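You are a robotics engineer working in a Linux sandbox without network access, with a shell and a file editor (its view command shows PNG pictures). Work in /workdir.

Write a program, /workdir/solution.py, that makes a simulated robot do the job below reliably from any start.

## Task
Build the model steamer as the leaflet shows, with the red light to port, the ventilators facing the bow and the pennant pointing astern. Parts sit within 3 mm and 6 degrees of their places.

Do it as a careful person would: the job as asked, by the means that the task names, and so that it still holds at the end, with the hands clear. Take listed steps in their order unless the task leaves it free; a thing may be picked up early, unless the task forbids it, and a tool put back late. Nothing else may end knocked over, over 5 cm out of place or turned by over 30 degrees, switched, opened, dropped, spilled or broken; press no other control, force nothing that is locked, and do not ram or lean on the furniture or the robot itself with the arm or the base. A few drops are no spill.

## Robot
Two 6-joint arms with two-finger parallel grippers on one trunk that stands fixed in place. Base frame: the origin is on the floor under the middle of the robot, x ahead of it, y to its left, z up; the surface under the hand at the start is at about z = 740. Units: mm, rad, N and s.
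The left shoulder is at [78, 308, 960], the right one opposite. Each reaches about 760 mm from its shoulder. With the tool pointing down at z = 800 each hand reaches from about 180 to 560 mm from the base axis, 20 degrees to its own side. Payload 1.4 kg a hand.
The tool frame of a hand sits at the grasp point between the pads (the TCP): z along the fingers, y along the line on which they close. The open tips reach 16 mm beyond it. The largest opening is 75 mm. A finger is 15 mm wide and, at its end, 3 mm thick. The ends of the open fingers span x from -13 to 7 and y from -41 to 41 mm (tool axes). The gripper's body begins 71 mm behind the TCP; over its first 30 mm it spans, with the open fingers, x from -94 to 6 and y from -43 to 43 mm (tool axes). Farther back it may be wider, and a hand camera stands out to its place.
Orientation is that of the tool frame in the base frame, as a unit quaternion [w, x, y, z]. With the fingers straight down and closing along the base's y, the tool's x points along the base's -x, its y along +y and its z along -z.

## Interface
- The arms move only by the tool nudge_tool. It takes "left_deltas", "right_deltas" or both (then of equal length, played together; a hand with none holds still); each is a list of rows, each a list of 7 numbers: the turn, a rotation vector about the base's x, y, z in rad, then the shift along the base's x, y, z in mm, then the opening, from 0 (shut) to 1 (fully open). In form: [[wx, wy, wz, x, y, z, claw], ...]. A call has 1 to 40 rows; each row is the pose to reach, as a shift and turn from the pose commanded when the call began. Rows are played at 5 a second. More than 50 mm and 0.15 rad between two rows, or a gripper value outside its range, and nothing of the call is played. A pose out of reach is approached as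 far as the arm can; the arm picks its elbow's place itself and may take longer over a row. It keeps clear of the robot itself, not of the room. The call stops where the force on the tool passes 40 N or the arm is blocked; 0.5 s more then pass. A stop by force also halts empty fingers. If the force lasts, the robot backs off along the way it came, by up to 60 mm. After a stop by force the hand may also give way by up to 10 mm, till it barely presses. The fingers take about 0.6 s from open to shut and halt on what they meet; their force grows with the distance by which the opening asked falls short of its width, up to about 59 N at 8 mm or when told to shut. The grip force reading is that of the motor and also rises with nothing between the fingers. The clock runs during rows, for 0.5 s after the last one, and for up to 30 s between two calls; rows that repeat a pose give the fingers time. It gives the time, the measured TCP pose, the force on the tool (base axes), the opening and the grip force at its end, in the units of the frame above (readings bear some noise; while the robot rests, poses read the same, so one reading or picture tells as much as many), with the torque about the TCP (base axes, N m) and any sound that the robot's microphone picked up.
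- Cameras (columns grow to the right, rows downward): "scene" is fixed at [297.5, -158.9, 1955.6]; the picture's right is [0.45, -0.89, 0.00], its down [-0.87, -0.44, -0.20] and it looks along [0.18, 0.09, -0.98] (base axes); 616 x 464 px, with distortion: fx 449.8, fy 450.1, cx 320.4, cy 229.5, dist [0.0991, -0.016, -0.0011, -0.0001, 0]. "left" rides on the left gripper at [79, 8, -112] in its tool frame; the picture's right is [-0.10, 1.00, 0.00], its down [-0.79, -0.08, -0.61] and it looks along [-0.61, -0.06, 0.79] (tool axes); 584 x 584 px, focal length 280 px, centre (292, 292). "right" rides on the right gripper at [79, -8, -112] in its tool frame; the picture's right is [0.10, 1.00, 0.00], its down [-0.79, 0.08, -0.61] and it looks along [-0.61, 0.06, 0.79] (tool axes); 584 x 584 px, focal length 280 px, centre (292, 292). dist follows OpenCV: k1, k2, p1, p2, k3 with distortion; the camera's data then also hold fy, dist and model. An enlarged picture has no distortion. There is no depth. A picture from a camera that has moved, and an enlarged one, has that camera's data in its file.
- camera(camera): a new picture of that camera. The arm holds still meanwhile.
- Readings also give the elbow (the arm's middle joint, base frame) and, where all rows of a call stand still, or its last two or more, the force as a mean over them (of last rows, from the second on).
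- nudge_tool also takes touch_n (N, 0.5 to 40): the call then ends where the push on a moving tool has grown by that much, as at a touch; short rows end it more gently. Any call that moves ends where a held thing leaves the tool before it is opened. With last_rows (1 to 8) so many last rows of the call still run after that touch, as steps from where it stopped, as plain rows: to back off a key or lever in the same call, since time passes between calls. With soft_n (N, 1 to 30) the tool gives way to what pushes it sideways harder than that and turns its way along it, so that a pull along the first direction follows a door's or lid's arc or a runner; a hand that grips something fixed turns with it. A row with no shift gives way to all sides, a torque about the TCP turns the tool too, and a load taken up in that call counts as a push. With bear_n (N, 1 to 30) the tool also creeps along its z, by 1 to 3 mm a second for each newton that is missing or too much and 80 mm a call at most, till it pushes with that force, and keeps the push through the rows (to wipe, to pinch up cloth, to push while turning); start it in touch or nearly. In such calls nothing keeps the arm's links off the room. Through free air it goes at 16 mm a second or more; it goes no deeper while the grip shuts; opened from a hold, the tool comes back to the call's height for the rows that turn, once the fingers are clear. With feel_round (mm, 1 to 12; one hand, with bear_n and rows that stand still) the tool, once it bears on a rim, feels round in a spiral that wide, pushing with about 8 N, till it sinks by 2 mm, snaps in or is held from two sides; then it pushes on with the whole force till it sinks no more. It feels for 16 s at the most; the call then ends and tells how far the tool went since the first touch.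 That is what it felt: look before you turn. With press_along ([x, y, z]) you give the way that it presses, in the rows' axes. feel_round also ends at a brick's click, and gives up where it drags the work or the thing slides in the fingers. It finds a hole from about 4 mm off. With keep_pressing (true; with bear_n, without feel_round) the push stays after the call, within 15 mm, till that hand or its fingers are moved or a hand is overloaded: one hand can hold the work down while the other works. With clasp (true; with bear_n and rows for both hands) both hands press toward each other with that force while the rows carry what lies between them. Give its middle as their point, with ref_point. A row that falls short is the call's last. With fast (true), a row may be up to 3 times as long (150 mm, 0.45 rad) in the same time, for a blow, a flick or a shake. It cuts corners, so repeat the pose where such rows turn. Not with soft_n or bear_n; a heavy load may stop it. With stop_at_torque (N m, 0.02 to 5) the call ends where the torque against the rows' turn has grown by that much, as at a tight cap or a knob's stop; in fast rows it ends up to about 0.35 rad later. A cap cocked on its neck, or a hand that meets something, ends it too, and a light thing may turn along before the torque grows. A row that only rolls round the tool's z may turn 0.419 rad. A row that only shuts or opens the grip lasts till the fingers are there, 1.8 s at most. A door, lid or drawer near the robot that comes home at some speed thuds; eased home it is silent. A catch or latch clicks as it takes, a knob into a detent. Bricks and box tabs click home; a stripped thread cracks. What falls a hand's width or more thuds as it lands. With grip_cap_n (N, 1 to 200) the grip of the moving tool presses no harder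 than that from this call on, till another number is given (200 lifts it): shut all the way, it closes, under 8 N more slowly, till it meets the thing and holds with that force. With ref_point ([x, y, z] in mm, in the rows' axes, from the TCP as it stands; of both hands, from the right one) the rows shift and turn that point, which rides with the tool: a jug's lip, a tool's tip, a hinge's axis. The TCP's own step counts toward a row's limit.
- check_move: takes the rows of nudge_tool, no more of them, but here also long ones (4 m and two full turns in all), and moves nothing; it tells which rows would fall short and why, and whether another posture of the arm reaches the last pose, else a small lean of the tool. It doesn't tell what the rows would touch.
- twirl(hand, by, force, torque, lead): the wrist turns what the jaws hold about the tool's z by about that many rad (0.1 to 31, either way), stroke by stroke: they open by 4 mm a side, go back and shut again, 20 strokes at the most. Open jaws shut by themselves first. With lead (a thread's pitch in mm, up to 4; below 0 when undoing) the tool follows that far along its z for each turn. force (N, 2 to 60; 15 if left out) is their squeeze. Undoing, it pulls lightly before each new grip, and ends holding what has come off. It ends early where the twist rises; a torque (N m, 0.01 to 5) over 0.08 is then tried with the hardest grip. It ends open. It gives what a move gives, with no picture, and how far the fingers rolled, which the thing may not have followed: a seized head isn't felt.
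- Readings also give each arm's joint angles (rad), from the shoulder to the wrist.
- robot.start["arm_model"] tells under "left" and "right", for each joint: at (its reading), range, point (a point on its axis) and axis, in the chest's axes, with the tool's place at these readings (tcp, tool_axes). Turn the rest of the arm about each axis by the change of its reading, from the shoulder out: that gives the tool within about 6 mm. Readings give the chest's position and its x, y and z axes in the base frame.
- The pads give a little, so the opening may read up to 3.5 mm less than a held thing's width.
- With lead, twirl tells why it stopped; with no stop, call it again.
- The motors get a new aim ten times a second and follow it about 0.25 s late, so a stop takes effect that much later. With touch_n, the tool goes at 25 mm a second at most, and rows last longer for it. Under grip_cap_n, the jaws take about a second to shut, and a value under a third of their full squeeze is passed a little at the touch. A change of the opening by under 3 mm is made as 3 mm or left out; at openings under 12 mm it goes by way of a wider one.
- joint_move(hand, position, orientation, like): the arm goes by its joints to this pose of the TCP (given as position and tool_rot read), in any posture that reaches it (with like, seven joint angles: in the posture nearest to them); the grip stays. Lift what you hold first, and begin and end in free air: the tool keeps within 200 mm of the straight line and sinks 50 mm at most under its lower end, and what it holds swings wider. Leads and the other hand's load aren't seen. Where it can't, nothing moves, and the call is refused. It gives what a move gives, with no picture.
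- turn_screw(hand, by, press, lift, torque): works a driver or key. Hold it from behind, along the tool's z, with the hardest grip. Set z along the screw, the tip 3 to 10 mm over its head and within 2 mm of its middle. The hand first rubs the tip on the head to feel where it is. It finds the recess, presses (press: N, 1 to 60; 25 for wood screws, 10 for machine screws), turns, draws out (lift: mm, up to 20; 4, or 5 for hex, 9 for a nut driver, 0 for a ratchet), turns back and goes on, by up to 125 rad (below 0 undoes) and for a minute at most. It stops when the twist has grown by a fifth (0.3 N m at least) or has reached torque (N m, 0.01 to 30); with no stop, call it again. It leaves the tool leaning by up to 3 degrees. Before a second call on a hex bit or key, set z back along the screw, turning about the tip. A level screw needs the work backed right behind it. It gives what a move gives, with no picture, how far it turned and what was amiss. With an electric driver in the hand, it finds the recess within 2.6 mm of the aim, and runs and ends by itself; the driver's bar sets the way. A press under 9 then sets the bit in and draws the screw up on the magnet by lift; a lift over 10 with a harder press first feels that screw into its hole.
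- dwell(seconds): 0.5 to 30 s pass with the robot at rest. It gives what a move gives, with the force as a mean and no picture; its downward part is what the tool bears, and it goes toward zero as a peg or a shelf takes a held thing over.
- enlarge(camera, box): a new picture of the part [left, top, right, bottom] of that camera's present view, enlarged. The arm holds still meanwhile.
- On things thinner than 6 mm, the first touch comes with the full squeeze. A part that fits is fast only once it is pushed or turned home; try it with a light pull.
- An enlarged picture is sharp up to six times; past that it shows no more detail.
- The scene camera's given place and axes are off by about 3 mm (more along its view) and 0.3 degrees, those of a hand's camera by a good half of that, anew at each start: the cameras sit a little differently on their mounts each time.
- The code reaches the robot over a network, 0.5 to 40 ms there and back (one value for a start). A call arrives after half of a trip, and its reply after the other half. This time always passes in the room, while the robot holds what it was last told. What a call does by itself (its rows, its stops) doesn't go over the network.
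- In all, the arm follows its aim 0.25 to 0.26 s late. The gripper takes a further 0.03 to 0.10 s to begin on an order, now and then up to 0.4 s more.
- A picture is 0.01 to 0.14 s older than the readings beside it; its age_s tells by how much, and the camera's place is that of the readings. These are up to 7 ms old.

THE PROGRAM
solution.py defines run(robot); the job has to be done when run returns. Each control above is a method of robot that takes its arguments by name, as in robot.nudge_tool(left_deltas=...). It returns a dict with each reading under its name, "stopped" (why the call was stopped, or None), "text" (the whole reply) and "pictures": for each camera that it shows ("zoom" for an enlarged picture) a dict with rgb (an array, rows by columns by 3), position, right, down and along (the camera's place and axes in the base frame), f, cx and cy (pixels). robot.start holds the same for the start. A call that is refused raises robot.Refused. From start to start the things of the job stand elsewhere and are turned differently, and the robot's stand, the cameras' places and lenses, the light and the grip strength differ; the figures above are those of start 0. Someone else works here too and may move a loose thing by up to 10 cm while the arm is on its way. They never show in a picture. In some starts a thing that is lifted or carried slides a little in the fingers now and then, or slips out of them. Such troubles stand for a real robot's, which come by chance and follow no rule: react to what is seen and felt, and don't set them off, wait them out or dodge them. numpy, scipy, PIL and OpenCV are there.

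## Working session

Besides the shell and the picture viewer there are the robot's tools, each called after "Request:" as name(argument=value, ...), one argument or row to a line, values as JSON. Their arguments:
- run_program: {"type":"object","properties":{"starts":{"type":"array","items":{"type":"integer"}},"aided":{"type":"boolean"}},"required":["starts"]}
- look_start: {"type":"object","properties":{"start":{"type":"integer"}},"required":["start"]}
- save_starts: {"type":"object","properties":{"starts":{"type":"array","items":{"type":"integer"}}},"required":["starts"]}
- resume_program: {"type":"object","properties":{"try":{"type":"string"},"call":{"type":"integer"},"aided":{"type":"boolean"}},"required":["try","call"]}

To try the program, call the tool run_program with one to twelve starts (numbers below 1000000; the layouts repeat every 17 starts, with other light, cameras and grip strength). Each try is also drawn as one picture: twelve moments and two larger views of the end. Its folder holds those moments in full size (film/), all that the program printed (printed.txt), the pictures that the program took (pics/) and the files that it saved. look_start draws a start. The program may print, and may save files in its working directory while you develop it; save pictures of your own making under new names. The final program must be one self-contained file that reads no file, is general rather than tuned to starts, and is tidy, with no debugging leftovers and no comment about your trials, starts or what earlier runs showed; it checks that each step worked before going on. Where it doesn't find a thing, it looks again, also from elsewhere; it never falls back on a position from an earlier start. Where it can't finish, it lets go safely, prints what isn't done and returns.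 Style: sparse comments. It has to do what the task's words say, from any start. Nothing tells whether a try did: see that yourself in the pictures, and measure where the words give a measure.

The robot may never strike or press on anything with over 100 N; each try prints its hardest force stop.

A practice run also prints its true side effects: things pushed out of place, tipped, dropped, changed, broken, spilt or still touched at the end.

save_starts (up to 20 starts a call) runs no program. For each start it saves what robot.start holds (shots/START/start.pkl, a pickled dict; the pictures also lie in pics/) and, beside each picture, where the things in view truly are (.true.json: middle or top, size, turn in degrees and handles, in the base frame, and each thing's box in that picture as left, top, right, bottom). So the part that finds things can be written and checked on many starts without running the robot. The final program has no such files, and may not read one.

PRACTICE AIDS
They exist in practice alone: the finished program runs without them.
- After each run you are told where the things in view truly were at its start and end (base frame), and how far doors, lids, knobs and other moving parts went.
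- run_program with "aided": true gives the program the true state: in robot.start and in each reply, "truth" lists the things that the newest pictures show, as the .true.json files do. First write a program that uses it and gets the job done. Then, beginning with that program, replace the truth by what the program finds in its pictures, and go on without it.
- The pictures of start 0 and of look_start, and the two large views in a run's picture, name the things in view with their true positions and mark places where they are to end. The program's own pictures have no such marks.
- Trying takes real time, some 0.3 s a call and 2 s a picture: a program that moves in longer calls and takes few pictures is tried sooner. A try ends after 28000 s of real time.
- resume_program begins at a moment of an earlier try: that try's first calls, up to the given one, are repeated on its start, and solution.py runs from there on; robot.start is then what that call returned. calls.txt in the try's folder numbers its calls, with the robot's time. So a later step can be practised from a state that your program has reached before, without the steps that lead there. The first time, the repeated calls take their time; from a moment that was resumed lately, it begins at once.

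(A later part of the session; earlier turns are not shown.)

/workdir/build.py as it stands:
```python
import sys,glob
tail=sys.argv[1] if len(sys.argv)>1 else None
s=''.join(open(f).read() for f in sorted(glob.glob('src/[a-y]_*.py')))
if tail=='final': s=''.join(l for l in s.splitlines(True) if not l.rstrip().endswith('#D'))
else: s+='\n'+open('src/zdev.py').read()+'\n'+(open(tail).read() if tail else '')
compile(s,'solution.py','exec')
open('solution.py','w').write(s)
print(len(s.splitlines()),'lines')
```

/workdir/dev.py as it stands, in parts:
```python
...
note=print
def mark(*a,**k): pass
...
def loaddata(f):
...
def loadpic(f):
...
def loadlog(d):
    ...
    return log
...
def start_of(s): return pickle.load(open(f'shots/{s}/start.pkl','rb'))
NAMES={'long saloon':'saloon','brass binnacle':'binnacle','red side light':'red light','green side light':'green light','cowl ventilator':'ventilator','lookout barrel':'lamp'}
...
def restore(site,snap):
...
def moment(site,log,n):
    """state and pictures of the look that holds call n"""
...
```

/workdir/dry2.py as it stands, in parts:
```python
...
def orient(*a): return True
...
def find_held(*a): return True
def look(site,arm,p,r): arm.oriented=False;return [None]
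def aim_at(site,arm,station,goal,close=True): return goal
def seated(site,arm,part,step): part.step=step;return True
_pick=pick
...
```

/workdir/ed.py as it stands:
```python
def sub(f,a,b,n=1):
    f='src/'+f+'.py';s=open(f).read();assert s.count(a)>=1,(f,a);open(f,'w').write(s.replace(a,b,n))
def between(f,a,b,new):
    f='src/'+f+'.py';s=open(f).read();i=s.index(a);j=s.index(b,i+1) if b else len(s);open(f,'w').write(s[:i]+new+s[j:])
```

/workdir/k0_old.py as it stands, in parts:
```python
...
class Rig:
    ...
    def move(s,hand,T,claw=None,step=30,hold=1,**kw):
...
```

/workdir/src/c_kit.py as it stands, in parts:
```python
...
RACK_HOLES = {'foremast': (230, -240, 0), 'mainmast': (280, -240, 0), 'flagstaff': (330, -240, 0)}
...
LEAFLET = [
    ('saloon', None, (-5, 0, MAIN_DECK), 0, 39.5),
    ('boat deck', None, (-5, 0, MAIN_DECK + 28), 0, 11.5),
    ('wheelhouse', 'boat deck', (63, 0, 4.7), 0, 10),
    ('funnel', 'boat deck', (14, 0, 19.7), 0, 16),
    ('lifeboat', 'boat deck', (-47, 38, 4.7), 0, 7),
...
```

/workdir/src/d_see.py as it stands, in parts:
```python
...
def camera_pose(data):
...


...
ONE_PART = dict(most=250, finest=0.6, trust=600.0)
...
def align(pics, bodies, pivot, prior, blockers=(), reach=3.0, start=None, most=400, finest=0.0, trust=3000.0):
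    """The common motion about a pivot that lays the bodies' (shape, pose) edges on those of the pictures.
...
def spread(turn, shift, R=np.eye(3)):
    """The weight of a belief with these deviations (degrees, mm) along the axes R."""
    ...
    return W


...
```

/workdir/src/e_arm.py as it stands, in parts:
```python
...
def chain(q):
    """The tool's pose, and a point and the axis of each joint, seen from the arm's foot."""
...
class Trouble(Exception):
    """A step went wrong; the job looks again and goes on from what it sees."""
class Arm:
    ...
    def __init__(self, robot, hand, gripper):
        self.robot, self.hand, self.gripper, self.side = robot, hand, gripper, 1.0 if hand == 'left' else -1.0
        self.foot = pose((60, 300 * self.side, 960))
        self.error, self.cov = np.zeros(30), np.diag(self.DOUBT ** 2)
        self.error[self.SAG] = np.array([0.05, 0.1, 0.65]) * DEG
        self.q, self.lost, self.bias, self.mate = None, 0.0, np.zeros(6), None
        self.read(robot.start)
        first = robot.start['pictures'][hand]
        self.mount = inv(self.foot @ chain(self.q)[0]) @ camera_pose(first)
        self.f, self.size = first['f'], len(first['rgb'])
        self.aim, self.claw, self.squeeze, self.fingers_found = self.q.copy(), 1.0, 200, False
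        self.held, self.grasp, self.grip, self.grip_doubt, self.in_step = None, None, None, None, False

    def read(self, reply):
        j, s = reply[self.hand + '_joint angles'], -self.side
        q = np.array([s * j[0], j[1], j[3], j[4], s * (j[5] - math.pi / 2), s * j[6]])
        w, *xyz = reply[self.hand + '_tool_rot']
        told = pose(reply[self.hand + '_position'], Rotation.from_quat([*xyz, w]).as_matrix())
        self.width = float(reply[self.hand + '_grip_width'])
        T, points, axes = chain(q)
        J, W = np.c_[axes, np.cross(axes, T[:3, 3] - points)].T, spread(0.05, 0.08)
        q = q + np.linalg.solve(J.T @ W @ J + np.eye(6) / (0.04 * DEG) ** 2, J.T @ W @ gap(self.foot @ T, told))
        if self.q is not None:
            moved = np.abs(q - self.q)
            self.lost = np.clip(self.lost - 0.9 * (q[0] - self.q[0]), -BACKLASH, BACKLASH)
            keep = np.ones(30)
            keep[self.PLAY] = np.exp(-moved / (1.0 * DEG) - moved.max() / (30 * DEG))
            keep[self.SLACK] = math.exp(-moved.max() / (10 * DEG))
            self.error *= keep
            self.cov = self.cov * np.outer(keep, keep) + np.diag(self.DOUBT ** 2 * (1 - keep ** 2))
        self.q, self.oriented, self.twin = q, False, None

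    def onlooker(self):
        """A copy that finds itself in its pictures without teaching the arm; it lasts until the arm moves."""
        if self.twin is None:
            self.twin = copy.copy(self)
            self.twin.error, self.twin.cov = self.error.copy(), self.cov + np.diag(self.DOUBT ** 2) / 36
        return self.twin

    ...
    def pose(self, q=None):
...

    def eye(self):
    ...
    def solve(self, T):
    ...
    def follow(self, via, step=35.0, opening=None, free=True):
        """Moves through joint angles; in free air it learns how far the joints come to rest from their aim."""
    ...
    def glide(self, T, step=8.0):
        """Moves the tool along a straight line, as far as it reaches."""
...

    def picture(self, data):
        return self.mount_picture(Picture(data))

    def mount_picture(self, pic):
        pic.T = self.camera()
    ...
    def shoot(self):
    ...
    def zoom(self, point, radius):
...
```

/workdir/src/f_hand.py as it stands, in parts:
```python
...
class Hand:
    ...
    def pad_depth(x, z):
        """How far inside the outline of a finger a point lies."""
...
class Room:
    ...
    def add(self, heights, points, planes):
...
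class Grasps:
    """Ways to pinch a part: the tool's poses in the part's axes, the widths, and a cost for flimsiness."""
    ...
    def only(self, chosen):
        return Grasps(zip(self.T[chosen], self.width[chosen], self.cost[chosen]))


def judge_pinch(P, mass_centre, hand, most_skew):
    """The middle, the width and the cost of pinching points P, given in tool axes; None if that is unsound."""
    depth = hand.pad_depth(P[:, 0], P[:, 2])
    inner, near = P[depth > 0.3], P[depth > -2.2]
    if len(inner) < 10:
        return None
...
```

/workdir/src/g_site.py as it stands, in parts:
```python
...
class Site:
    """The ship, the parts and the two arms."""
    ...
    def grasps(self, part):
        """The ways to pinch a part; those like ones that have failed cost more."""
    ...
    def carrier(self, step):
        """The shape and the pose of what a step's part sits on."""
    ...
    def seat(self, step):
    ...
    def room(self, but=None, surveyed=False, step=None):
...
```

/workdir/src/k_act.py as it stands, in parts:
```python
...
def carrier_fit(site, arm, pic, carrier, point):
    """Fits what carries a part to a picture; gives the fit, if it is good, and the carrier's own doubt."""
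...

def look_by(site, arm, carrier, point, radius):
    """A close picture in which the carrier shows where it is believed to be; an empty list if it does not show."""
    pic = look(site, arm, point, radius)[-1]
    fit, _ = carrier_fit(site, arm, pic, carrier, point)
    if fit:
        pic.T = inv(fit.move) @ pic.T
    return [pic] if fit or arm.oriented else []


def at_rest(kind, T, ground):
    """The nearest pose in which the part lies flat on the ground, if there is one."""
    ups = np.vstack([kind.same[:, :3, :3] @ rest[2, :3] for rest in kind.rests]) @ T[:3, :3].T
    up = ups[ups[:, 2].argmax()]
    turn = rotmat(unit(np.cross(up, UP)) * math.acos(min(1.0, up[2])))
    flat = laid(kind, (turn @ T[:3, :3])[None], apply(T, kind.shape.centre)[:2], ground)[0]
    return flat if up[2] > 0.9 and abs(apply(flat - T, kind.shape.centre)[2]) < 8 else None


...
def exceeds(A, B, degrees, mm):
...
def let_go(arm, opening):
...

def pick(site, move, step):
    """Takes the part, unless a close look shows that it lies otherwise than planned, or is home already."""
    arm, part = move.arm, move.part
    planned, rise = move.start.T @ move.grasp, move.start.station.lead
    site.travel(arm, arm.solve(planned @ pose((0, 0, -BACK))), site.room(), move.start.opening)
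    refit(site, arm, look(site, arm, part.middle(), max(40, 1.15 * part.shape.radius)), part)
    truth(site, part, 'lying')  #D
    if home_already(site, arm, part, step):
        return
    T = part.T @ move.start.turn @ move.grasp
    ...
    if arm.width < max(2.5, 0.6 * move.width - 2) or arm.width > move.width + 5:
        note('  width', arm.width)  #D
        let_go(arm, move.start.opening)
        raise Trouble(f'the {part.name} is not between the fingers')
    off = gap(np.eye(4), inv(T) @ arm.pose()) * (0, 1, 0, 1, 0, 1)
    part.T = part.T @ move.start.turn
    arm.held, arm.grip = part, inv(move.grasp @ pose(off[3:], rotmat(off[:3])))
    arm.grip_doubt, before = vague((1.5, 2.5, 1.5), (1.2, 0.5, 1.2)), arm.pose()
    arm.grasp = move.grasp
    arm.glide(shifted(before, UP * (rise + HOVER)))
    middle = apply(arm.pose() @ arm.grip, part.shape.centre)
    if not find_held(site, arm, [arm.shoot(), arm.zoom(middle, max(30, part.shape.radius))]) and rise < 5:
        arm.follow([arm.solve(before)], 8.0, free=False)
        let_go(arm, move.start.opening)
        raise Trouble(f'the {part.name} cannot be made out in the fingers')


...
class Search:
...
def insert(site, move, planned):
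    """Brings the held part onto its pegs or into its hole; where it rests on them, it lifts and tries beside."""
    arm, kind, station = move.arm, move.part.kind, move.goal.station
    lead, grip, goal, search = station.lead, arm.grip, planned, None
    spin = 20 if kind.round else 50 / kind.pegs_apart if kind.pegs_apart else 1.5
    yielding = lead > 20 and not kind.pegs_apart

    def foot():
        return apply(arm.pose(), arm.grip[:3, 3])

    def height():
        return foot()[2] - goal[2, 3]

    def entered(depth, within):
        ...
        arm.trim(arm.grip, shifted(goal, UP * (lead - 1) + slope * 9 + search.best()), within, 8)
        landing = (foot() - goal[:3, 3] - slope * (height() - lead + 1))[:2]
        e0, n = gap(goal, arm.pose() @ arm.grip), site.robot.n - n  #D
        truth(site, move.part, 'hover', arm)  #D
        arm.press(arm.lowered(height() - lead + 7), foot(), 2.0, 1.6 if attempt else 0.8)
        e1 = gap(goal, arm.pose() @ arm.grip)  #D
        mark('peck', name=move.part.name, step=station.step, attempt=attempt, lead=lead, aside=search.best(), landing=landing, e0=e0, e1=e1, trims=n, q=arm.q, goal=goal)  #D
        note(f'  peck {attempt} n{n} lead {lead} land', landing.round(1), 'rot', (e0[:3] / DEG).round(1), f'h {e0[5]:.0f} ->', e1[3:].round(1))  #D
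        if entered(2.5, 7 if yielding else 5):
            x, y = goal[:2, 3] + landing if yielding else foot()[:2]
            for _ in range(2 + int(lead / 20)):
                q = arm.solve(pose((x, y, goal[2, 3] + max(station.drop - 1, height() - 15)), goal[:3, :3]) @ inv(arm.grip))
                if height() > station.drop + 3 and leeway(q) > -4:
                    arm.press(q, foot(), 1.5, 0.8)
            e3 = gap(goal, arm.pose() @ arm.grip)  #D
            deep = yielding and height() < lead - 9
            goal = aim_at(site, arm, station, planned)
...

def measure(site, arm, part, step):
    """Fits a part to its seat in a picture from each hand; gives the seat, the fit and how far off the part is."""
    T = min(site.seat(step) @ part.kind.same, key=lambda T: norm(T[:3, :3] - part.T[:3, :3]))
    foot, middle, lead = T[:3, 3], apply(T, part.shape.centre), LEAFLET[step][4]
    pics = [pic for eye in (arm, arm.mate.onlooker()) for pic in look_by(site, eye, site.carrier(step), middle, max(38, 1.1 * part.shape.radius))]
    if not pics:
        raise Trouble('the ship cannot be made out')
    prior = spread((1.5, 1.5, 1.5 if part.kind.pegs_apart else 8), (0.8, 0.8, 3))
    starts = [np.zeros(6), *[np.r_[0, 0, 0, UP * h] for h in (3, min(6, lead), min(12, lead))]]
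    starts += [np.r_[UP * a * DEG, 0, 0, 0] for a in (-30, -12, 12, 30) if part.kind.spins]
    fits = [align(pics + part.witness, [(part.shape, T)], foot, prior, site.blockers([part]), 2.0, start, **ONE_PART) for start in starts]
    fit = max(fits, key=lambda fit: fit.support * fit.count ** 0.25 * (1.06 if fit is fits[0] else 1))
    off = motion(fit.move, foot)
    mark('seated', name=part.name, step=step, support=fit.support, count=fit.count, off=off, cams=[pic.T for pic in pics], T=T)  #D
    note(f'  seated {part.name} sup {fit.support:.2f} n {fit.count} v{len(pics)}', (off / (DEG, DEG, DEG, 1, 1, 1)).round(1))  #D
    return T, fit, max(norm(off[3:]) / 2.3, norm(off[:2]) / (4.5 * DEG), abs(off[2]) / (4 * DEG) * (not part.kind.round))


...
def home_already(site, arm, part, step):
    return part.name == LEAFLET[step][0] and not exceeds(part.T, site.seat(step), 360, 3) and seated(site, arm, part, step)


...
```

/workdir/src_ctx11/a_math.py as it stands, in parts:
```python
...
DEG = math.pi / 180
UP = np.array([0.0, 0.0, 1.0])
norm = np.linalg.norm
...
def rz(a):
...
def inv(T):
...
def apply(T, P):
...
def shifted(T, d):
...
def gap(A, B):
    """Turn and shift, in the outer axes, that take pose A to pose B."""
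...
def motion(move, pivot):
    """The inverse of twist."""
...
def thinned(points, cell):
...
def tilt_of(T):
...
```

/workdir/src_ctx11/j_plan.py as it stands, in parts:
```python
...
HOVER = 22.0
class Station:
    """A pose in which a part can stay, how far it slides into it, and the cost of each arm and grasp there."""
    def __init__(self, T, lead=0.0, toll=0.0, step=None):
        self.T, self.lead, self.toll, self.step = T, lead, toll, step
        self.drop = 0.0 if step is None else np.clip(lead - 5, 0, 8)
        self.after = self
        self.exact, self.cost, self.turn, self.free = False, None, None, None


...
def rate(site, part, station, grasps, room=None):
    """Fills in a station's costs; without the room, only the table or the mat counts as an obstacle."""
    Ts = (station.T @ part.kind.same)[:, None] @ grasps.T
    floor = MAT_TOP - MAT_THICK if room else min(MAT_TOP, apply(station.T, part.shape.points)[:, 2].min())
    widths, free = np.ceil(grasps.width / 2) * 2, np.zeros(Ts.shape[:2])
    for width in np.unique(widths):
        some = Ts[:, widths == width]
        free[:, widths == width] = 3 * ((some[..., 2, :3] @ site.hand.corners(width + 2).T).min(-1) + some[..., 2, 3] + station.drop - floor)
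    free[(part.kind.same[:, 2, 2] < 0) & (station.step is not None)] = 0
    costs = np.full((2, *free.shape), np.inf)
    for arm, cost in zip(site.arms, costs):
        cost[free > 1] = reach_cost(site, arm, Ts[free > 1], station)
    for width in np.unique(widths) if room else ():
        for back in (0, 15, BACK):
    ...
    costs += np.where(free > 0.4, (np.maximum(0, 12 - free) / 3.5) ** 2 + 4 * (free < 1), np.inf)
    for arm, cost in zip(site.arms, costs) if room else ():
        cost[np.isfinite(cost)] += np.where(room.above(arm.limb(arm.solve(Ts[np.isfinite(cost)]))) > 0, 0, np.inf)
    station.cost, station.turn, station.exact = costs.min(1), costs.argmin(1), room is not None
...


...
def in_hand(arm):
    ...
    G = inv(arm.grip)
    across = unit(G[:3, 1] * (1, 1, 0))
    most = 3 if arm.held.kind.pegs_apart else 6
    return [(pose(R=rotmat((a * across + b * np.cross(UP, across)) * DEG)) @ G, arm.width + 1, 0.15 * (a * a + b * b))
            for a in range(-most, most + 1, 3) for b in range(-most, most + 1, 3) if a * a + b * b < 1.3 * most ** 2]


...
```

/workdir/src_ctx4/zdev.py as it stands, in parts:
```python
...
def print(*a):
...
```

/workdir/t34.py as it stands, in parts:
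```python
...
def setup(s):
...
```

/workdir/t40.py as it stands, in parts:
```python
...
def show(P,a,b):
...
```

View /workdir/v/m.png

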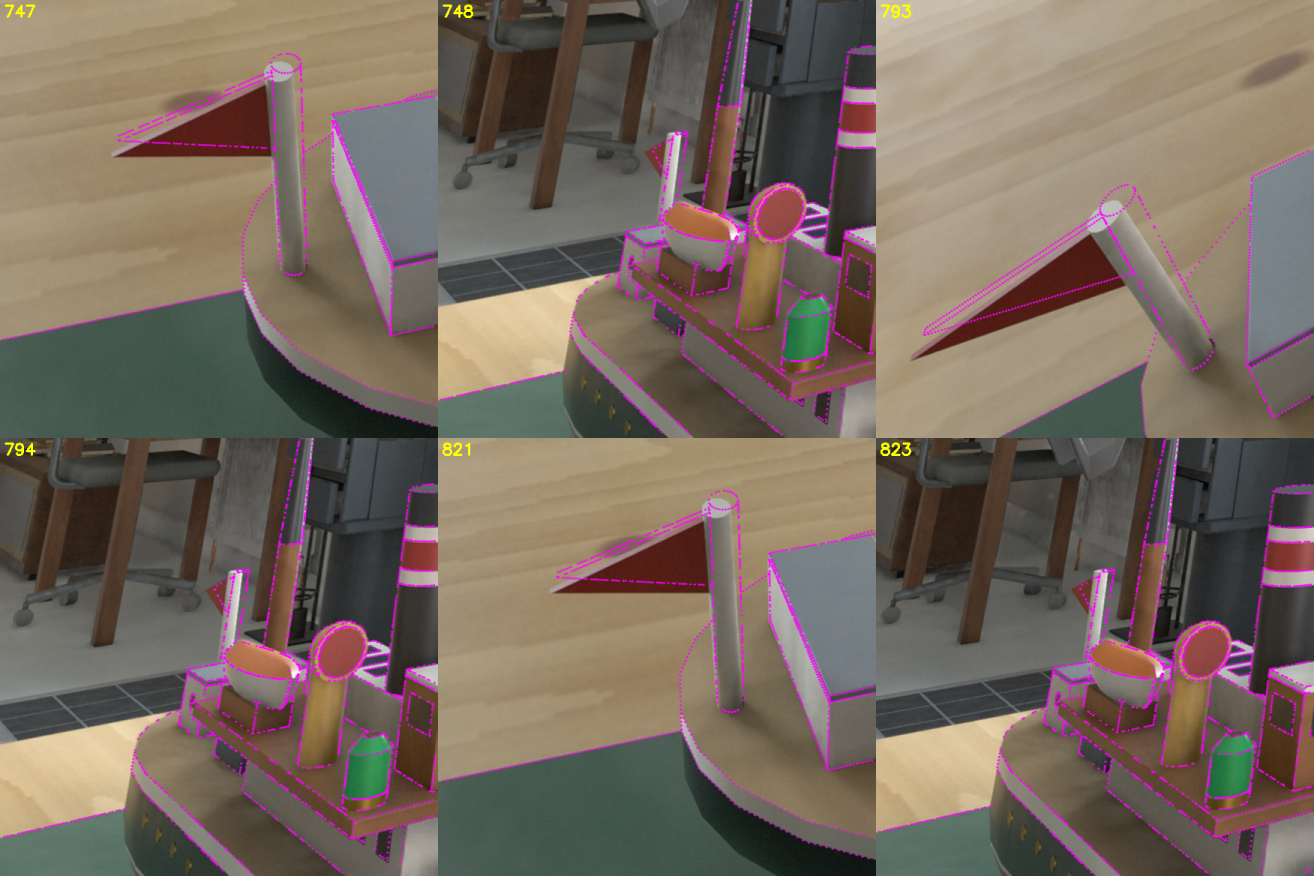

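```bash
cd /workdir; rm -rf src_ctx12; cp -r src src_ctx12; cat > e13.py <<'E'
from ed import *
sub('e_arm','''        self.width = float(reply[self.hand + '_grip_width'])
        T, points, axes = chain(q)
        J, W = np.c_[axes, np.cross(axes, T[:3, 3] - points)].T, spread(0.05, 0.08)
        q = q + np.linalg.solve(J.T @ W @ J + np.eye(6) / (0.04 * DEG) ** 2, J.T @ W @ gap(self.foot @ T, told))
''','''        self.width, q = float(reply[self.hand + '_grip_width']), self.angles(q, 0.04, told)
''')
sub('e_arm','''    def read(self, reply):
''','''    def angles(self, q, doubt, told):
        """Refines joint angles, doubtful by so many degrees, by the tool's pose as told."""
        T, points, axes = chain(q)
        J, W = np.c_[axes, np.cross(axes, T[:3, 3] - points)].T, spread(0.05, 0.08)
        return q + np.linalg.solve(J.T @ W @ J + np.eye(6) / (doubt * DEG) ** 2, J.T @ W @ gap(self.foot @ T, told))

    def read(self, reply):
''')
sub('e_arm','''self.q, self.lost, self.bias, self.mate = None, 0.0, np.zeros(6), None''','''self.q, self.lost, self.bias, self.mate, self.resting = None, 0.0, np.zeros(6), None, False''')
sub('e_arm','''            self.twin = copy.copy(self)
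''','''            self.twin = copy.copy(self)
            self.twin.resting = True
''')
sub('e_arm','''    def picture(self, data):
''','''    def picture(self, data):
        if self.resting:  # it creeps meanwhile
            self.q = self.angles(self.q, 0.5, camera_pose(data) @ inv(self.mount))
''')
between('k_act','def look_by(','def at_rest(','''def look_by(site, arm, carrier, point, radius):
    """A close picture in which the carrier shows where it is believed to be; an empty list if it does not show."""
    stale, pic = arm.oriented, look(site, arm, point, radius)[-1]
    fit, _ = carrier_fit(site, arm, pic, carrier, point)
    if fit:
        pic.T = inv(fit.move) @ pic.T
    elif stale:
        arm.oriented = False
        return look_by(site, arm, carrier, point, radius)
    return [pic] if fit or arm.oriented else []


''')
sub('k_act','''    arm.grasp = move.grasp
    arm.glide(shifted(before, UP * (rise + HOVER)))
    middle = apply(arm.pose() @ arm.grip, part.shape.centre)
    if not find_held(site, arm, [arm.shoot(), arm.zoom(middle, max(30, part.shape.radius))]) and rise < 5:
        arm.follow([arm.solve(before)], 8.0, free=False)
        let_go(arm, move.start.opening)
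        raise Trouble(f'the {part.name} cannot be made out in the fingers')
''','''    arm.grasp = move.grasp
    if not lift(site, arm, rise):
        arm.follow([arm.solve(before)], 8.0, free=False)
        let_go(arm, move.start.opening)
        raise Trouble(f'the {part.name} sticks, or cannot be made out in the fingers')
''')
sub('k_act','''def pick(site, move, step):
''','''def lift(site, arm, rise):
    """Lifts the part just gripped and looks at it; one that jams in a deep hole is not pulled hard."""
    start, shape = arm.pose(), arm.held.shape
    if rise > 20:
        arm.glide(shifted(start, UP * 20))
        if (arm.pose() - start)[2, 3] < 6:
            return False
    arm.glide(shifted(start, UP * (rise + HOVER)))
    middle = apply(arm.pose() @ arm.grip, shape.centre)
    return find_held(site, arm, [arm.shoot(), arm.zoom(middle, max(30, shape.radius))]) or rise >= 5


def pick(site, move, step):
''')
sub('k_act','yielding = lead > 20 and','yielding = lead >= 20 and')
sub('k_act','''        if entered(2.5, 7 if yielding else 5):''','''        if entered(2.5, 7 if yielding else 5) or yielding and entered(9, 14):''')
between('k_act','def measure(','def seated(','''def fit_to_seat(site, pics, part, T, lead):
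    """Fits a part from beginnings on its seat T, raised, leaning and turned."""
    foot, blockers = T[:3, 3], site.blockers([part])
    prior = spread((1.5, 1.5, 1.5 if part.kind.pegs_apart else 8), (0.8, 0.8, 3))
    starts = [np.zeros(6), *[np.r_[0, 0, 0, UP * h] for h in (3, min(6, lead), min(12, lead))]]
    starts += [np.r_[UP * a * DEG, 0, 0, 0] for a in (-120, -65, -30, -12, 12, 30, 65, 120, 175) if part.kind.spins]
    starts += [np.r_[rz(a * DEG)[0] * 1.7 * DEG, 0, 0, 0] for a in range(0, 360, 60) if part.name in RACK_HOLES]
    starts += [motion(part.T @ inv(T), foot)] * part.kind.spins
    fits = [align(pics, [(part.shape, T)], foot, prior, blockers, 2.0, start, **ONE_PART) for start in starts]
    return max(fits, key=lambda fit: fit.support * fit.count ** 0.25 * (1.06 if fit is fits[0] else 1))


def measure(site, arm, part, step):
    """Fits a part to its seat in a picture from each hand; gives the seat, the fit and how far off the part is."""
    T = min(site.seat(step) @ part.kind.same, key=lambda T: norm(T[:3, :3] - part.T[:3, :3]))
    middle = apply(T, part.shape.centre)
    pics = [pic for eye in (arm, arm.mate.onlooker()) for pic in look_by(site, eye, site.carrier(step), middle, max(38, 1.1 * part.shape.radius))]
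    if not pics:
        raise Trouble('the ship cannot be made out')
    fit = fit_to_seat(site, pics + part.witness, part, T, LEAFLET[step][4])
    off = motion(fit.move, T[:3, 3])
    mark('seated', name=part.name, step=step, support=fit.support, count=fit.count, off=off, cams=[pic.T for pic in pics], T=T)  #D
    note(f'  seated {part.name} sup {fit.support:.2f} n {fit.count} v{len(pics)}', (off / (DEG, DEG, DEG, 1, 1, 1)).round(1))  #D
    return T, fit, max(norm(off[3:]) / 2.3, norm(off[:2]) / (4.5 * DEG), abs(off[2]) / (4 * DEG) * (not part.kind.round))


''')
sub('k_act','''    return part.name == LEAFLET[step][0] and not exceeds(part.T, site.seat(step), 360, 3) and seated(site, arm, part, step)
''','''    near = part.name == LEAFLET[step][0] and not exceeds(part.T, site.seat(step), 25 if part.kind.spins else 360, 3)
    return near and seated(site, arm, part, step)
''')
sub('j_plan','''    for arm, cost in zip(site.arms, costs) if room else ():
''','''    if part.kind.spins and station.step is not None:
        costs += 10 * grasps.snagging(site.hand, part.shape, station.drop + 3)
    for arm, cost in zip(site.arms, costs) if room else ():
''')
sub('j_plan','''    most = 3 if arm.held.kind.pegs_apart else 6
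''','''    most, toll = 3 if arm.held.kind.pegs_apart else 6, 0.6 if arm.held.name in RACK_HOLES else 0.15
''')
sub('j_plan','0.15 * (a * a + b * b))','toll * (a * a + b * b))')
sub('f_hand','''        return Grasps(zip(self.T[chosen], self.width[chosen], self.cost[chosen]))
''','''        return Grasps(zip(self.T[chosen], self.width[chosen], self.cost[chosen]))

    def snagging(self, hand, shape, drop):
        """For each grasp, whether the part meets the opened fingers as it drops."""
        P = (thinned(shape.edge, 3.0) - UP * drop - self.T[:, None, :3, 3]) @ self.T[:, :3, :3]
        outside = np.abs(P[..., 1]) - self.width[:, None] / 2
        return ((outside > 3) & (outside < 14) & (hand.pad_depth(P[..., 0], P[..., 2]) > -1)).any(1)
''')
E
python3 e13.py; python3 build.py; python3 lint.py; cat > t96.py <<'E'
"replay seat checks: t96 NAMES RUN.."
from dev import *
site=Site(NS(start=start_of(0)));n=0
for run in sys.argv[2:]:
    log=loadlog(run);es={e['n']:e for e in log if e['call']!='mark'}
    for m in [e for e in log if e['call']=='mark' and e['tag']=='seated' and e['name'] in sys.argv[1] and 'cams' in e]:
        at=m['at'];zs=[es[n] for n in range(at-3,at+1) if es[n]['call']=='enlarge'][-len(m['cams']):];restore(site,zs[0]['snap']);pics=[]
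        for z,C in zip(zs,m['cams']):
            p=site.arms[z['kw']['camera']=='right'].mount_picture(loadpic(z['file']));p.T=C;pics.append(p)
        part=min((p for p in site.parts if p.name==m['name']),key=lambda p:norm((p.T-m['T'])[:3,3]))
        f=fit_to_seat(site,pics,part,m['T'],LEAFLET[m['step']][4]);off=motion(f.move,m['T'][:3,3]);d=(off-m['off'])/(DEG,DEG,DEG,1,1,1);n+=1
        if m['name'] in('foremast','mainmast'): d[2]=0
        if abs(d[2])>3 or norm(d[:2])>1.5 or norm(d[3:])>1 or f.support<.5: print(run[-7:],at,m['name'],f"{m['support']:.2f}>{f.support:.2f}",(m['off']/(DEG,DEG,DEG,1,1,1)).round(1),(off/(DEG,DEG,DEG,1,1,1)).round(1))
print(n)
E
export OMP_NUM_THREADS=1 OPENBLAS_NUM_THREADS=1; time python3 t96.py "flagstaff ventilator foremast mainmast" runs/023_* | sed 's/  */ /g'
```

```text
2670 lines
start51 1012 flagstaff 0.41>0.68 [ 1.7 -0.8 -27.7 0. 0.4 0.2] [ 1.8 2.7 -177.1 -0. 0.6 -0.3]
start51 1017 flagstaff 0.35>0.45 [ 0.8 -0.5 -2.4 -0.5 0.3 0.1] [ 0.7 -0.6 0.3 -0.5 0.2 -0.2]
start51 1022 flagstaff 0.44>0.53 [ 1.2 -1.5 22.8 0.2 0.4 0.2] [ 2.1 0.7 -176.4 0.4 -0.3 -1. ]
start51 1027 flagstaff 0.44>0.55 [ 1.1 -1.6 22.4 0.3 0.3 0.2] [ 1.9 -1.1 -0. -0.4 0.5 0.2]
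start51 1089 flagstaff 0.47>0.50 [ 1.6 -0. -11.2 -0.1 0.4 0.4] [ 1.6 0.1 -28.9 0.2 0.4 0.2]
start51 1094 flagstaff 0.46>0.54 [ 1.3 0. -27.4 0.1 0.2 0.4] [ 1.9 -0.2 0.8 -0.1 0.5 0.2]
start51 1099 flagstaff 0.43>0.50 [ 1.7 -0.1 -27.3 0.3 0.6 0.3] [ 1.9 -0.3 0.8 0.1 0.7 0.2]
start51 1148 flagstaff 0.43>0.50 [ 0.9 -0.3 -26.4 -0.1 0.2 2. ] [ -0.9 2.7 -145.2 -0.3 0.4 -0.2]
start51 1153 flagstaff 0.44>0.45 [ 1. -0.4 -25.9 0. 0.4 1.9] [ -0.1 -0.1 -15. -0.3 -0.1 -0.8]
start51 1304 flagstaff 0.34>0.73 [ 1.7 -1.3 -3. 0.1 0.9 -0.1] [ -0.2 -2. 125.5 -0.5 0.3 -0.2]
start51 1310 flagstaff 0.39>0.75 [ 1.6 -1.1 -28.6 0.3 0.5 0. ] [ -0.5 -1.6 126. -0.3 -0. -0.7]
start51 1316 flagstaff 0.45>0.52 [ 1.6 -0.9 -28.8 -0. 0.6 0.1] [ 1.6 -1.3 -13.7 0.1 0.6 0.1]
start51 1345 flagstaff 0.44>0.60 [ 1.8 -0.2 -28.1 0.2 0.2 -0.5] [ 0. -2.1 154.7 -0.3 0.1 -0.3]
start51 1350 flagstaff 0.40>0.47 [ 1.6 -0.1 -28.6 0.2 0.3 -0.5] [ 1.7 -1.4 -0.2 -0.3 0.9 -0.3]
start51 1379 flagstaff 0.48>0.48 [ 1.6 -0.1 -27.7 -0.2 0.4 1. ] [ 1.6 -0.1 -27.7 -0.2 0.4 1. ]
start51 1384 flagstaff 0.31>0.48 [ 0.6 0. 10.2 -0.5 0.3 0.7] [ 0.7 0.2 -16.8 -0.5 0.4 -0.9]
start51 1389 flagstaff 0.29>0.45 [ 0.1 -0.5 27.4 0.2 0.4 -0.1] [ 0.5 1.8 -169.3 0. 1.2 0.9]
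start51 1423 flagstaff 0.43>0.46 [-0.2 1.2 31.5 -0.5 0.3 -0.2] [-0.3 1.2 31.5 -0.5 0.3 0.7]
start51 1428 flagstaff 0.43>0.50 [-0.3 1.1 33. -0.4 0.2 0.4] [-0.2 1.2 31.5 -0.5 0.4 0.4]
start51 1484 flagstaff 0.45>0.45 [ 1.2 -0.1 -27.8 -0.2 0.4 0.8] [ 1.2 -0.1 -27.8 -0.2 0.4 0.8]
start51 1489 flagstaff 0.45>0.49 [ 1.3 -0.2 -27.8 0. 0.5 0.8] [ 0.1 0.3 -27.6 -0.6 0.1 -1.2]
start60 811 flagstaff 0.68>0.89 [-1.2 0.3 -0.8 0.1 -0.1 -1.8] [-1.4 -1. -0.8 -0.1 -0.1 -0. ]
start60 880 flagstaff 0.26>0.84 [-1.2 0.3 4.1 0.1 0.3 -1. ] [-1.5 -1. -0.6 -0. -0. -0.2]
start61 748 flagstaff 0.42>0.89 [-1.2 0.5 1.8 0.1 -0.3 -1.1] [-1.6 -1.4 2.1 -0.2 -0.2 -0. ]
start61 794 flagstaff 0.20>0.81 [ 0.4 0.1 7.2 -0.1 0.1 -1. ] [-1.6 -1.5 2.1 -0. -0.2 -0.2]
start61 823 flagstaff 0.32>0.91 [-1.2 0.4 0.8 0. -0.3 -0.3] [-1.5 -1.3 2.1 -0.2 -0.2 -0. ]
start61 829 flagstaff 0.35>0.76 [-0.2 -0.5 6.5 -0.2 0.2 -0.5] [-1.5 -1.4 2.2 -0. 0.3 0.6]
87
real	1m8.558s
user	1m6.783s
sys	0m0.360s
```

```bash
cd /workdir; export OMP_NUM_THREADS=1 OPENBLAS_NUM_THREADS=1; cat t88.py; (python3 t88.py 17 0,1,4,8,16 2>&1 | cut -c1-260)
```

```text
"t88 STEP,STEP LAYOUTS: routes with the earlier steps done"
from t34 import *
steps=list(map(int,sys.argv[1].split(',')))
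for s in map(int,sys.argv[2:]):
    setup(s)
    for k in range(max(steps)+1):
        ps=[p for p in site.parts if p.name==LEAFLET[k][0] and p.step is None]
        if k in steps: print(s,k,' | '.join(route(LEAFLET[k][0],k)[1]),flush=True)
        elif ps: ps[0].T=site.seat(k);ps[0].step=k
Traceback (most recent call last):
  File "/workdir/t88.py", line 4, in <module>
    for s in map(int,sys.argv[2:]):
             ~~~^^^^^^^^^^^^^^^^^^
ValueError: invalid literal for int() with base 10: '0,1,4,8,16'
```

```bash
cd /workdir; export OMP_NUM_THREADS=1 OPENBLAS_NUM_THREADS=1; sed -n 1,60p t34.py | cut -c1-220; (python3 t88.py 17 0 1 4 8 16 2>&1 | cut -c1-260)
```

```text
from dev import *
site=Site(NS(start=start_of(0)))
TR=pickle.load(open('truth.pkl','rb'))
def setup(s):
    V=pickle.load(open(f'views/{s}.pkl','rb'));site.ship=V['true'];site.surveyed=True
    site.parts=[p for p in (true_part(site,t) for t in TR[s]) if p]
    for p in site.parts:
        if p.tilt>60:
            R=rz(yaw_of(p.T))@[r for r in p.kind.rests if abs(r[2,2])<.5][0][:3,:3]
            p.T=laid(p.kind,R[None],p.centre[:2],site.room(but=p) if 0 else Room([(site.slipway,site.ship)]))[0]
    have=[p.name for p in site.parts]
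    for n,h in RACK_HOLES.items():
        if n not in have: site.parts.append(Part(n,site.kinds[n],site.ship@pose(h)))
        for p in site.parts:
            if p.name==n: p.T=site.ship@pose(h)
    if 'lamp' not in have: site.parts.append(Part('lamp',site.kinds['lamp'],site.ship@pose((-390,80,-10))))
def describe(m):
    G=m.grasp;a=m.arm
    T0=m.start.T@G;T1=m.goal.T@G
    return f"{a.hand[0]} w{m.width:.0f} t{180-tilt_of(T0)/DEG:.0f}>{180-tilt_of(T1)/DEG:.0f} ln{math.asin(T1[2,1])/DEG:.0f} e{a.solve(T0)[2]/DEG:.0f}/{a.solve(T1)[2]/DEG:.0f} fr{m.start.free:.0f}/{m.goal.free:.0f} c{m.co
def route(name,step):
    out=[];worst=0;site.stopovers[name]=0
    for n in range(5):
        ms=[m for m in (plan(site,p,step) for p in site.parts if p.name==name and p.step is None) if m]
        if not ms: out.append('NO PLAN');worst=99;break
        m=min(ms,key=lambda m:m.cost);out.append(describe(m));m.part.T=m.goal.station.after.T;worst=max(worst,m.cost);site.stopovers[name]+=1
        if m.goal.station.step is not None: m.part.step=step;break
    if not ms:
        p=[p for p in site.parts if p.name==name and p.step is None]
        if p: p[0].T=site.seat(step);p[0].step=step
    return worst,out
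if __name__=='__main__':
  for s in map(int,sys.argv[2:]):
    setup(s);print('START',s);t0=time.time();n=0
    for step,row in enumerate(LEAFLET):
        t=time.time();worst,out=route(row[0],step);n+=len(out)
        if worst>float(sys.argv[1]): print(f' {row[0]:12s} {time.time()-t:3.0f}s',' | '.join(out),flush=True)
    print('  moves',n,'%.0fs'%(time.time()-t0))
0 17 r w6 t18>18 ln0 e124/118 fr20/20 c29 ->[ 230. -240.    0.]t0 | r w6 t60>60 ln0 e141/66 fr20/0 c23
1 17 r w6 t36>36 ln0 e104/135 fr20/20 c28 ->[ 230. -240.    0.]t0 | l w6 t60>60 ln0 e81/98 fr20/0 c22
4 17 r w6 t18>18 ln0 e126/135 fr20/20 c30 ->[ 330. -240.    0.]t0 | l w6 t60>60 ln0 e70/106 fr20/1 c22
8 17 r w6 t36>36 ln0 e96/130 fr11/20 c27 ->[ 230. -240.    0.]t0 | l w6 t60>60 ln0 e84/90 fr20/1 c22
16 17 r w6 t36>36 ln0 e97/139 fr20/20 c16 ->[ 230. -240.    0.]t0 | l w6 t66>66 ln0 e56/75 fr20/20 c9
```

```bash
cd /workdir; export OMP_NUM_THREADS=1 OPENBLAS_NUM_THREADS=1; cat > t97.py <<'E'
"flagstaff grasps at the stern"
from t34 import *
for s in map(int,sys.argv[2:]):
  for skip in (None,16):
    setup(s)
    for k in range(17):
        ps=[p for p in site.parts if p.name==LEAFLET[k][0] and p.step is None]
        if k!=skip and ps: ps[0].T=site.seat(k);ps[0].step=k
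    part=next(p for p in site.parts if p.name=='flagstaff');G=site.grasps(part);room=site.room(but=part,step=17)
    print('layout',s,'without',skip)
    for drop in map(float,sys.argv[1].split(',')):
        st=Station(site.seat(17),22,step=17);st.drop=drop;rate(site,part,st,G,room);c=st.cost+G.cost;sn=G.snagging(site.hand,part.shape,drop+3);out=[];seen=set()
        for i in np.argsort(c.ravel())[:400]:
            a,g=np.unravel_index(i,c.shape);T=st.T@G.T[g];H=inv(site.ship)@T
            z=(G.T[g][2,3]+G.T[g][2,2]*(-(G.T[g][:2,3]@G.T[g][:2,2])/max(G.T[g][:2,2]@G.T[g][:2,2],1e-6)))
            key=(a,round(math.atan2(H[1,1],H[0,1])/DEG))
            if key in seen or len(out)>=4 or not np.isfinite(c[a,g]): continue
            seen.add(key);out.append(f"{'lr'[a]} y{key[1]} t{180-tilt_of(T)/DEG:.0f} z{z:.0f} fr{st.free[a,g]:.0f} g{G.cost[g]:.1f} c{c[a,g]:.0f}{'S'*int(sn[g])}")
        print('  ',drop,' | '.join(out))
E
python3 t97.py 0,4,8 0 4 8 16
```

```text
layout 0 without None
   0.0 l y165 t66 z32 fr4 g1.5 c10 | l y180 t60 z31 fr3 g1.8 c11 | l y150 t78 z32 fr4 g1.1 c11 | r y180 t72 z36 fr3 g0.5 c13
   4.0 l y150 t84 z32 fr4 g1.0 c14 | r y-135 t78 z47 fr3 g1.7 c14 | r y-150 t78 z47 fr4 g2.8 c14 | l y-150 t78 z47 fr4 g2.8 c14
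   8.0 l y180 t72 z27 fr2 g0.3 c14 | r y-135 t90 z49 fr4 g2.1 c15 | r y180 t72 z27 fr2 g0.3 c15 | r y-150 t72 z47 fr12 g3.4 c18S
layout 0 without 16
   0.0 l y165 t66 z32 fr4 g1.5 c10 | l y180 t60 z31 fr3 g1.8 c11 | l y150 t78 z32 fr4 g1.1 c11 | r y180 t72 z36 fr3 g0.5 c13
   4.0 l y45 t42 z45 fr3 g2.3 c10 | r y-135 t66 z47 fr4 g2.5 c11 | l y-135 t66 z47 fr4 g2.5 c11 | l y150 t84 z32 fr4 g1.0 c14
   8.0 r y-135 t66 z47 fr12 g2.5 c6 | l y-135 t66 z47 fr12 g2.5 c6 | l y45 t24 z39 fr9 g2.8 c10 | l y180 t72 z27 fr2 g0.3 c14
layout 4 without None
   0.0 l y-75 t72 z40 fr4 g0.4 c6 | l y165 t72 z37 fr8 g2.4 c9 | l y180 t60 z31 fr4 g1.8 c9 | l y150 t78 z32 fr4 g1.1 c11
   4.0 l y-75 t72 z43 fr12 g2.6 c13S | l y150 t84 z32 fr4 g1.0 c13 | l y-135 t78 z47 fr3 g1.7 c14 | l y-150 t78 z47 fr4 g2.8 c14
   8.0 l y180 t72 z27 fr3 g0.3 c12 | l y-75 t72 z40 fr8 g0.4 c13S | r y-135 t90 z49 fr4 g2.1 c15 | l y-135 t90 z49 fr4 g2.1 c15
layout 4 without 16
   0.0 l y-75 t72 z40 fr4 g0.4 c6 | l y165 t72 z37 fr8 g2.4 c9 | l y180 t60 z31 fr4 g1.8 c9 | l y150 t78 z32 fr4 g1.1 c11
   4.0 l y60 t24 z45 fr7 g2.3 c7 | l y-135 t72 z47 fr6 g2.5 c10 | l y-75 t72 z43 fr12 g2.6 c13S | l y150 t84 z32 fr4 g1.0 c13
   8.0 l y60 t24 z45 fr11 g2.3 c6 | l y-135 t66 z47 fr12 g2.5 c6 | r y-135 t72 z47 fr12 g2.5 c11 | l y180 t72 z27 fr3 g0.3 c12
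layout 8 without None
   0.0 l y165 t72 z37 fr8 g2.4 c9 | l y180 t60 z31 fr4 g1.8 c9 | l y150 t78 z32 fr4 g1.1 c11 | l y-165 t60 z31 fr0 g1.8 c19
   4.0 l y150 t84 z32 fr4 g1.0 c13 | l y-135 t78 z47 fr3 g1.7 c14 | l y-150 t78 z47 fr4 g2.8 c14 | l y165 t78 z27 fr2 g0.3 c14
   8.0 l y180 t72 z27 fr3 g0.3 c12 | l y-135 t90 z49 fr6 g2.1 c13 | l y-150 t72 z47 fr12 g3.4 c18S | l y165 t72 z37 fr8 g2.4 c19S
layout 8 without 16
   0.0 l y165 t72 z37 fr8 g2.4 c9 | l y180 t60 z31 fr4 g1.8 c9 | l y150 t78 z32 fr4 g1.1 c11 | l y-165 t60 z31 fr0 g1.8 c19
   4.0 l y-135 t72 z47 fr6 g2.5 c10 | l y150 t84 z32 fr4 g1.0 c13 | l y-150 t78 z47 fr4 g2.8 c14 | l y165 t78 z27 fr2 g0.3 c14
   8.0 l y-135 t66 z47 fr12 g2.5 c6 | l y180 t72 z27 fr3 g0.3 c12 | l y-150 t72 z47 fr12 g3.4 c18S | l y165 t72 z37 fr8 g2.4 c19S
layout 16 without None
   0.0 l y-90 t42 z78 fr20 g0.8 c1 | l y90 t54 z72 fr20 g0.6 c3 | r y165 t72 z37 fr8 g2.4 c9 | l y165 t72 z37 fr8 g2.4 c9
   4.0 l y-90 t42 z78 fr20 g0.8 c1 | l y90 t54 z72 fr20 g0.6 c3 | l y30 t42 z45 fr4 g2.2 c10 | r y-135 t78 z47 fr3 g1.7 c14
   8.0 l y-90 t42 z78 fr20 g0.8 c1 | l y90 t54 z72 fr20 g0.6 c3 | r y180 t72 z27 fr3 g0.3 c12 | l y180 t72 z27 fr3 g0.3 c12
layout 16 without 16
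   0.0 l y-90 t42 z78 fr20 g0.8 c1 | l y90 t54 z72 fr20 g0.6 c3 | r y165 t72 z37 fr8 g2.4 c9 | l y165 t72 z37 fr8 g2.4 c9
   4.0 l y-90 t42 z78 fr20 g0.8 c1 | l y90 t54 z72 fr20 g0.6 c3 | l y45 t42 z45 fr4 g2.3 c8 | r y-135 t72 z47 fr6 g2.5 c10
   8.0 l y-90 t42 z78 fr20 g0.8 c1 | l y90 t54 z72 fr20 g0.6 c3 | r y-135 t66 z47 fr12 g2.5 c6 | l y45 t24 z39 fr9 g2.8 c7
```

```bash
cd /workdir; export OMP_NUM_THREADS=1 OPENBLAS_NUM_THREADS=1; python3 - <<'E'
from ed import *
sub('j_plan','''self.drop = 0.0 if step is None else np.clip(lead - 5, 0, 8)''','''self.drop = 0.0 if step is None or LEAFLET[step][0] == 'flagstaff' else np.clip(lead - 5, 0, 8)''')
E
(python3 t88.py 6,7,17 0 1 4 8 16 2>&1 | cut -c1-230 | sed 's/  */ /g')
```

```text
0 6 r w19 t54>54 ln0 e107/66 fr20/3 c12
0 7 r w15 t36>36 ln0 e95/78 fr20/12 c2
0 17 r w6 t12>12 ln0 e122/128 fr20/20 c20 ->[ 230. -240. 0.]t0 | l w6 t60>60 ln0 e69/109 fr12/3 c14
1 6 r w15 t24>24 ln0 e71/85 fr20/20 c17 ->[ 480. -105. -10.]t0 | r w19 t54>54 ln0 e98/62 fr20/3 c12
1 7 r w18 t24>24 ln0 e66/103 fr20/20 c7 ->[ -15. -225. 0.]t0 | r w15 t36>36 ln0 e116/67 fr20/12 c2
1 17 r w6 t18>18 ln0 e126/134 fr20/20 c18 ->[ 230. -240. 0.]t0 | l w6 t60>60 ln0 e88/115 fr12/4 c12
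4 6 r w19 t54>54 ln0 e114/54 fr12/3 c14
4 7 r w15 t42>42 ln0 e80/65 fr20/12 c3
4 17 r w6 t36>36 ln0 e144/141 fr20/20 c17 ->[ 330. -240. 0.]t0 | l w6 t60>60 ln0 e69/118 fr12/4 c12
8 6 r w18 t48>48 ln0 e60/66 fr20/12 c25 ->[ 17. -38. 117.]t0 | r w19 t72>72 ln0 e92/59 fr12/4 c16
8 7 r w15 t54>54 ln0 e68/68 fr17/12 c5
8 17 r w6 t36>36 ln0 e134/131 fr20/20 c17 ->[ 330. -240. 0.]t0 | l w6 t60>60 ln0 e58/104 fr12/4 c13
16 6 r w15 t12>12 ln0 e81/109 fr12/20 c12 ->[ 480. -270. -10.]t0 | r w18 t36>36 ln0 e107/69 fr12/4 c7
16 7 r w19 t6>6 ln0 e49/71 fr20/8 c5
16 17 r w6 t36>36 ln0 e97/139 fr20/20 c15 ->[ 230. -240. 0.]t0 | l w6 t66>66 ln0 e56/75 fr20/20 c9
```

```bash
cd /workdir; export OMP_NUM_THREADS=1 OPENBLAS_NUM_THREADS=1; python3 build.py; python3 lint.py; timeout 500 python3 dry2.py 2 3 2>&1 | tail -5 | cut -c1-160; python3 - <<'E'
import os;os.chdir('/workdir')
from dev import *
log=loadlog('runs/023_start67');site=Site(NS(start=start_of(16)));es={e['n']:e for e in log if e['call']!='mark'}
arm,pics=moment(site,log,199);tw=arm.onlooker();pics=[tw.picture(loaddata(es[n]['file'])) for n in(199,200)];orient(site,tw,pics)
for n in (204,260,356,542,700):
    restore(site,es[n]['snap']);p=tw.picture(loaddata(es[n]['file']));f,_=carrier_fit(site,tw,p,site.carrier(7),site.seat(7)[:3,3]);print(n,f and (round(f.support,2),motion(f.move,site.seat(7)[:3,3])[3:]))
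E
```

```text
2670 lines
  peck 0 n0 lead 10 land [-0.1 -0.2] rot [ 0.  -0.2 -0. ] h 19 -> [-1.9 -1.2  3. ]
  in drop 0.0 h -1.1 seen [-0.1  0.2  0.1 -3.4 -1.3 -1.1]
  peck 1 n3 lead 10 land [0.2 0.1] rot [ 0.5 -0.8 -0.4] h 19 -> [-0.5 -0.2  2.5]
  in drop 0.0 h 2.5 seen [-0.3  0.7 -0.4 -0.5 -0.2  2.5]
62 157.8
204 (0.53, array([ 0.4 , -0.9 , -0.26]))
260 (0.54, array([ 0.02, -0.81, -0.09]))
356 (0.56, array([-0.85, -0.63,  0.18]))
542 (0.52, array([-0.8 , -0.81, -0.16]))Traceback (most recent call last):
  File "<stdin>", line 6, in <module>
  File "/workdir/dev.py", line 62, in restore
    site.ship,site.scene,site.surveyed=snap['ship'],snap['scene'],snap['surveyed'];site.parts=[];site.mislaid=[]
                                       ~~~~^^^^^^^^
TypeError: 'NoneType' object is not subscriptable
```

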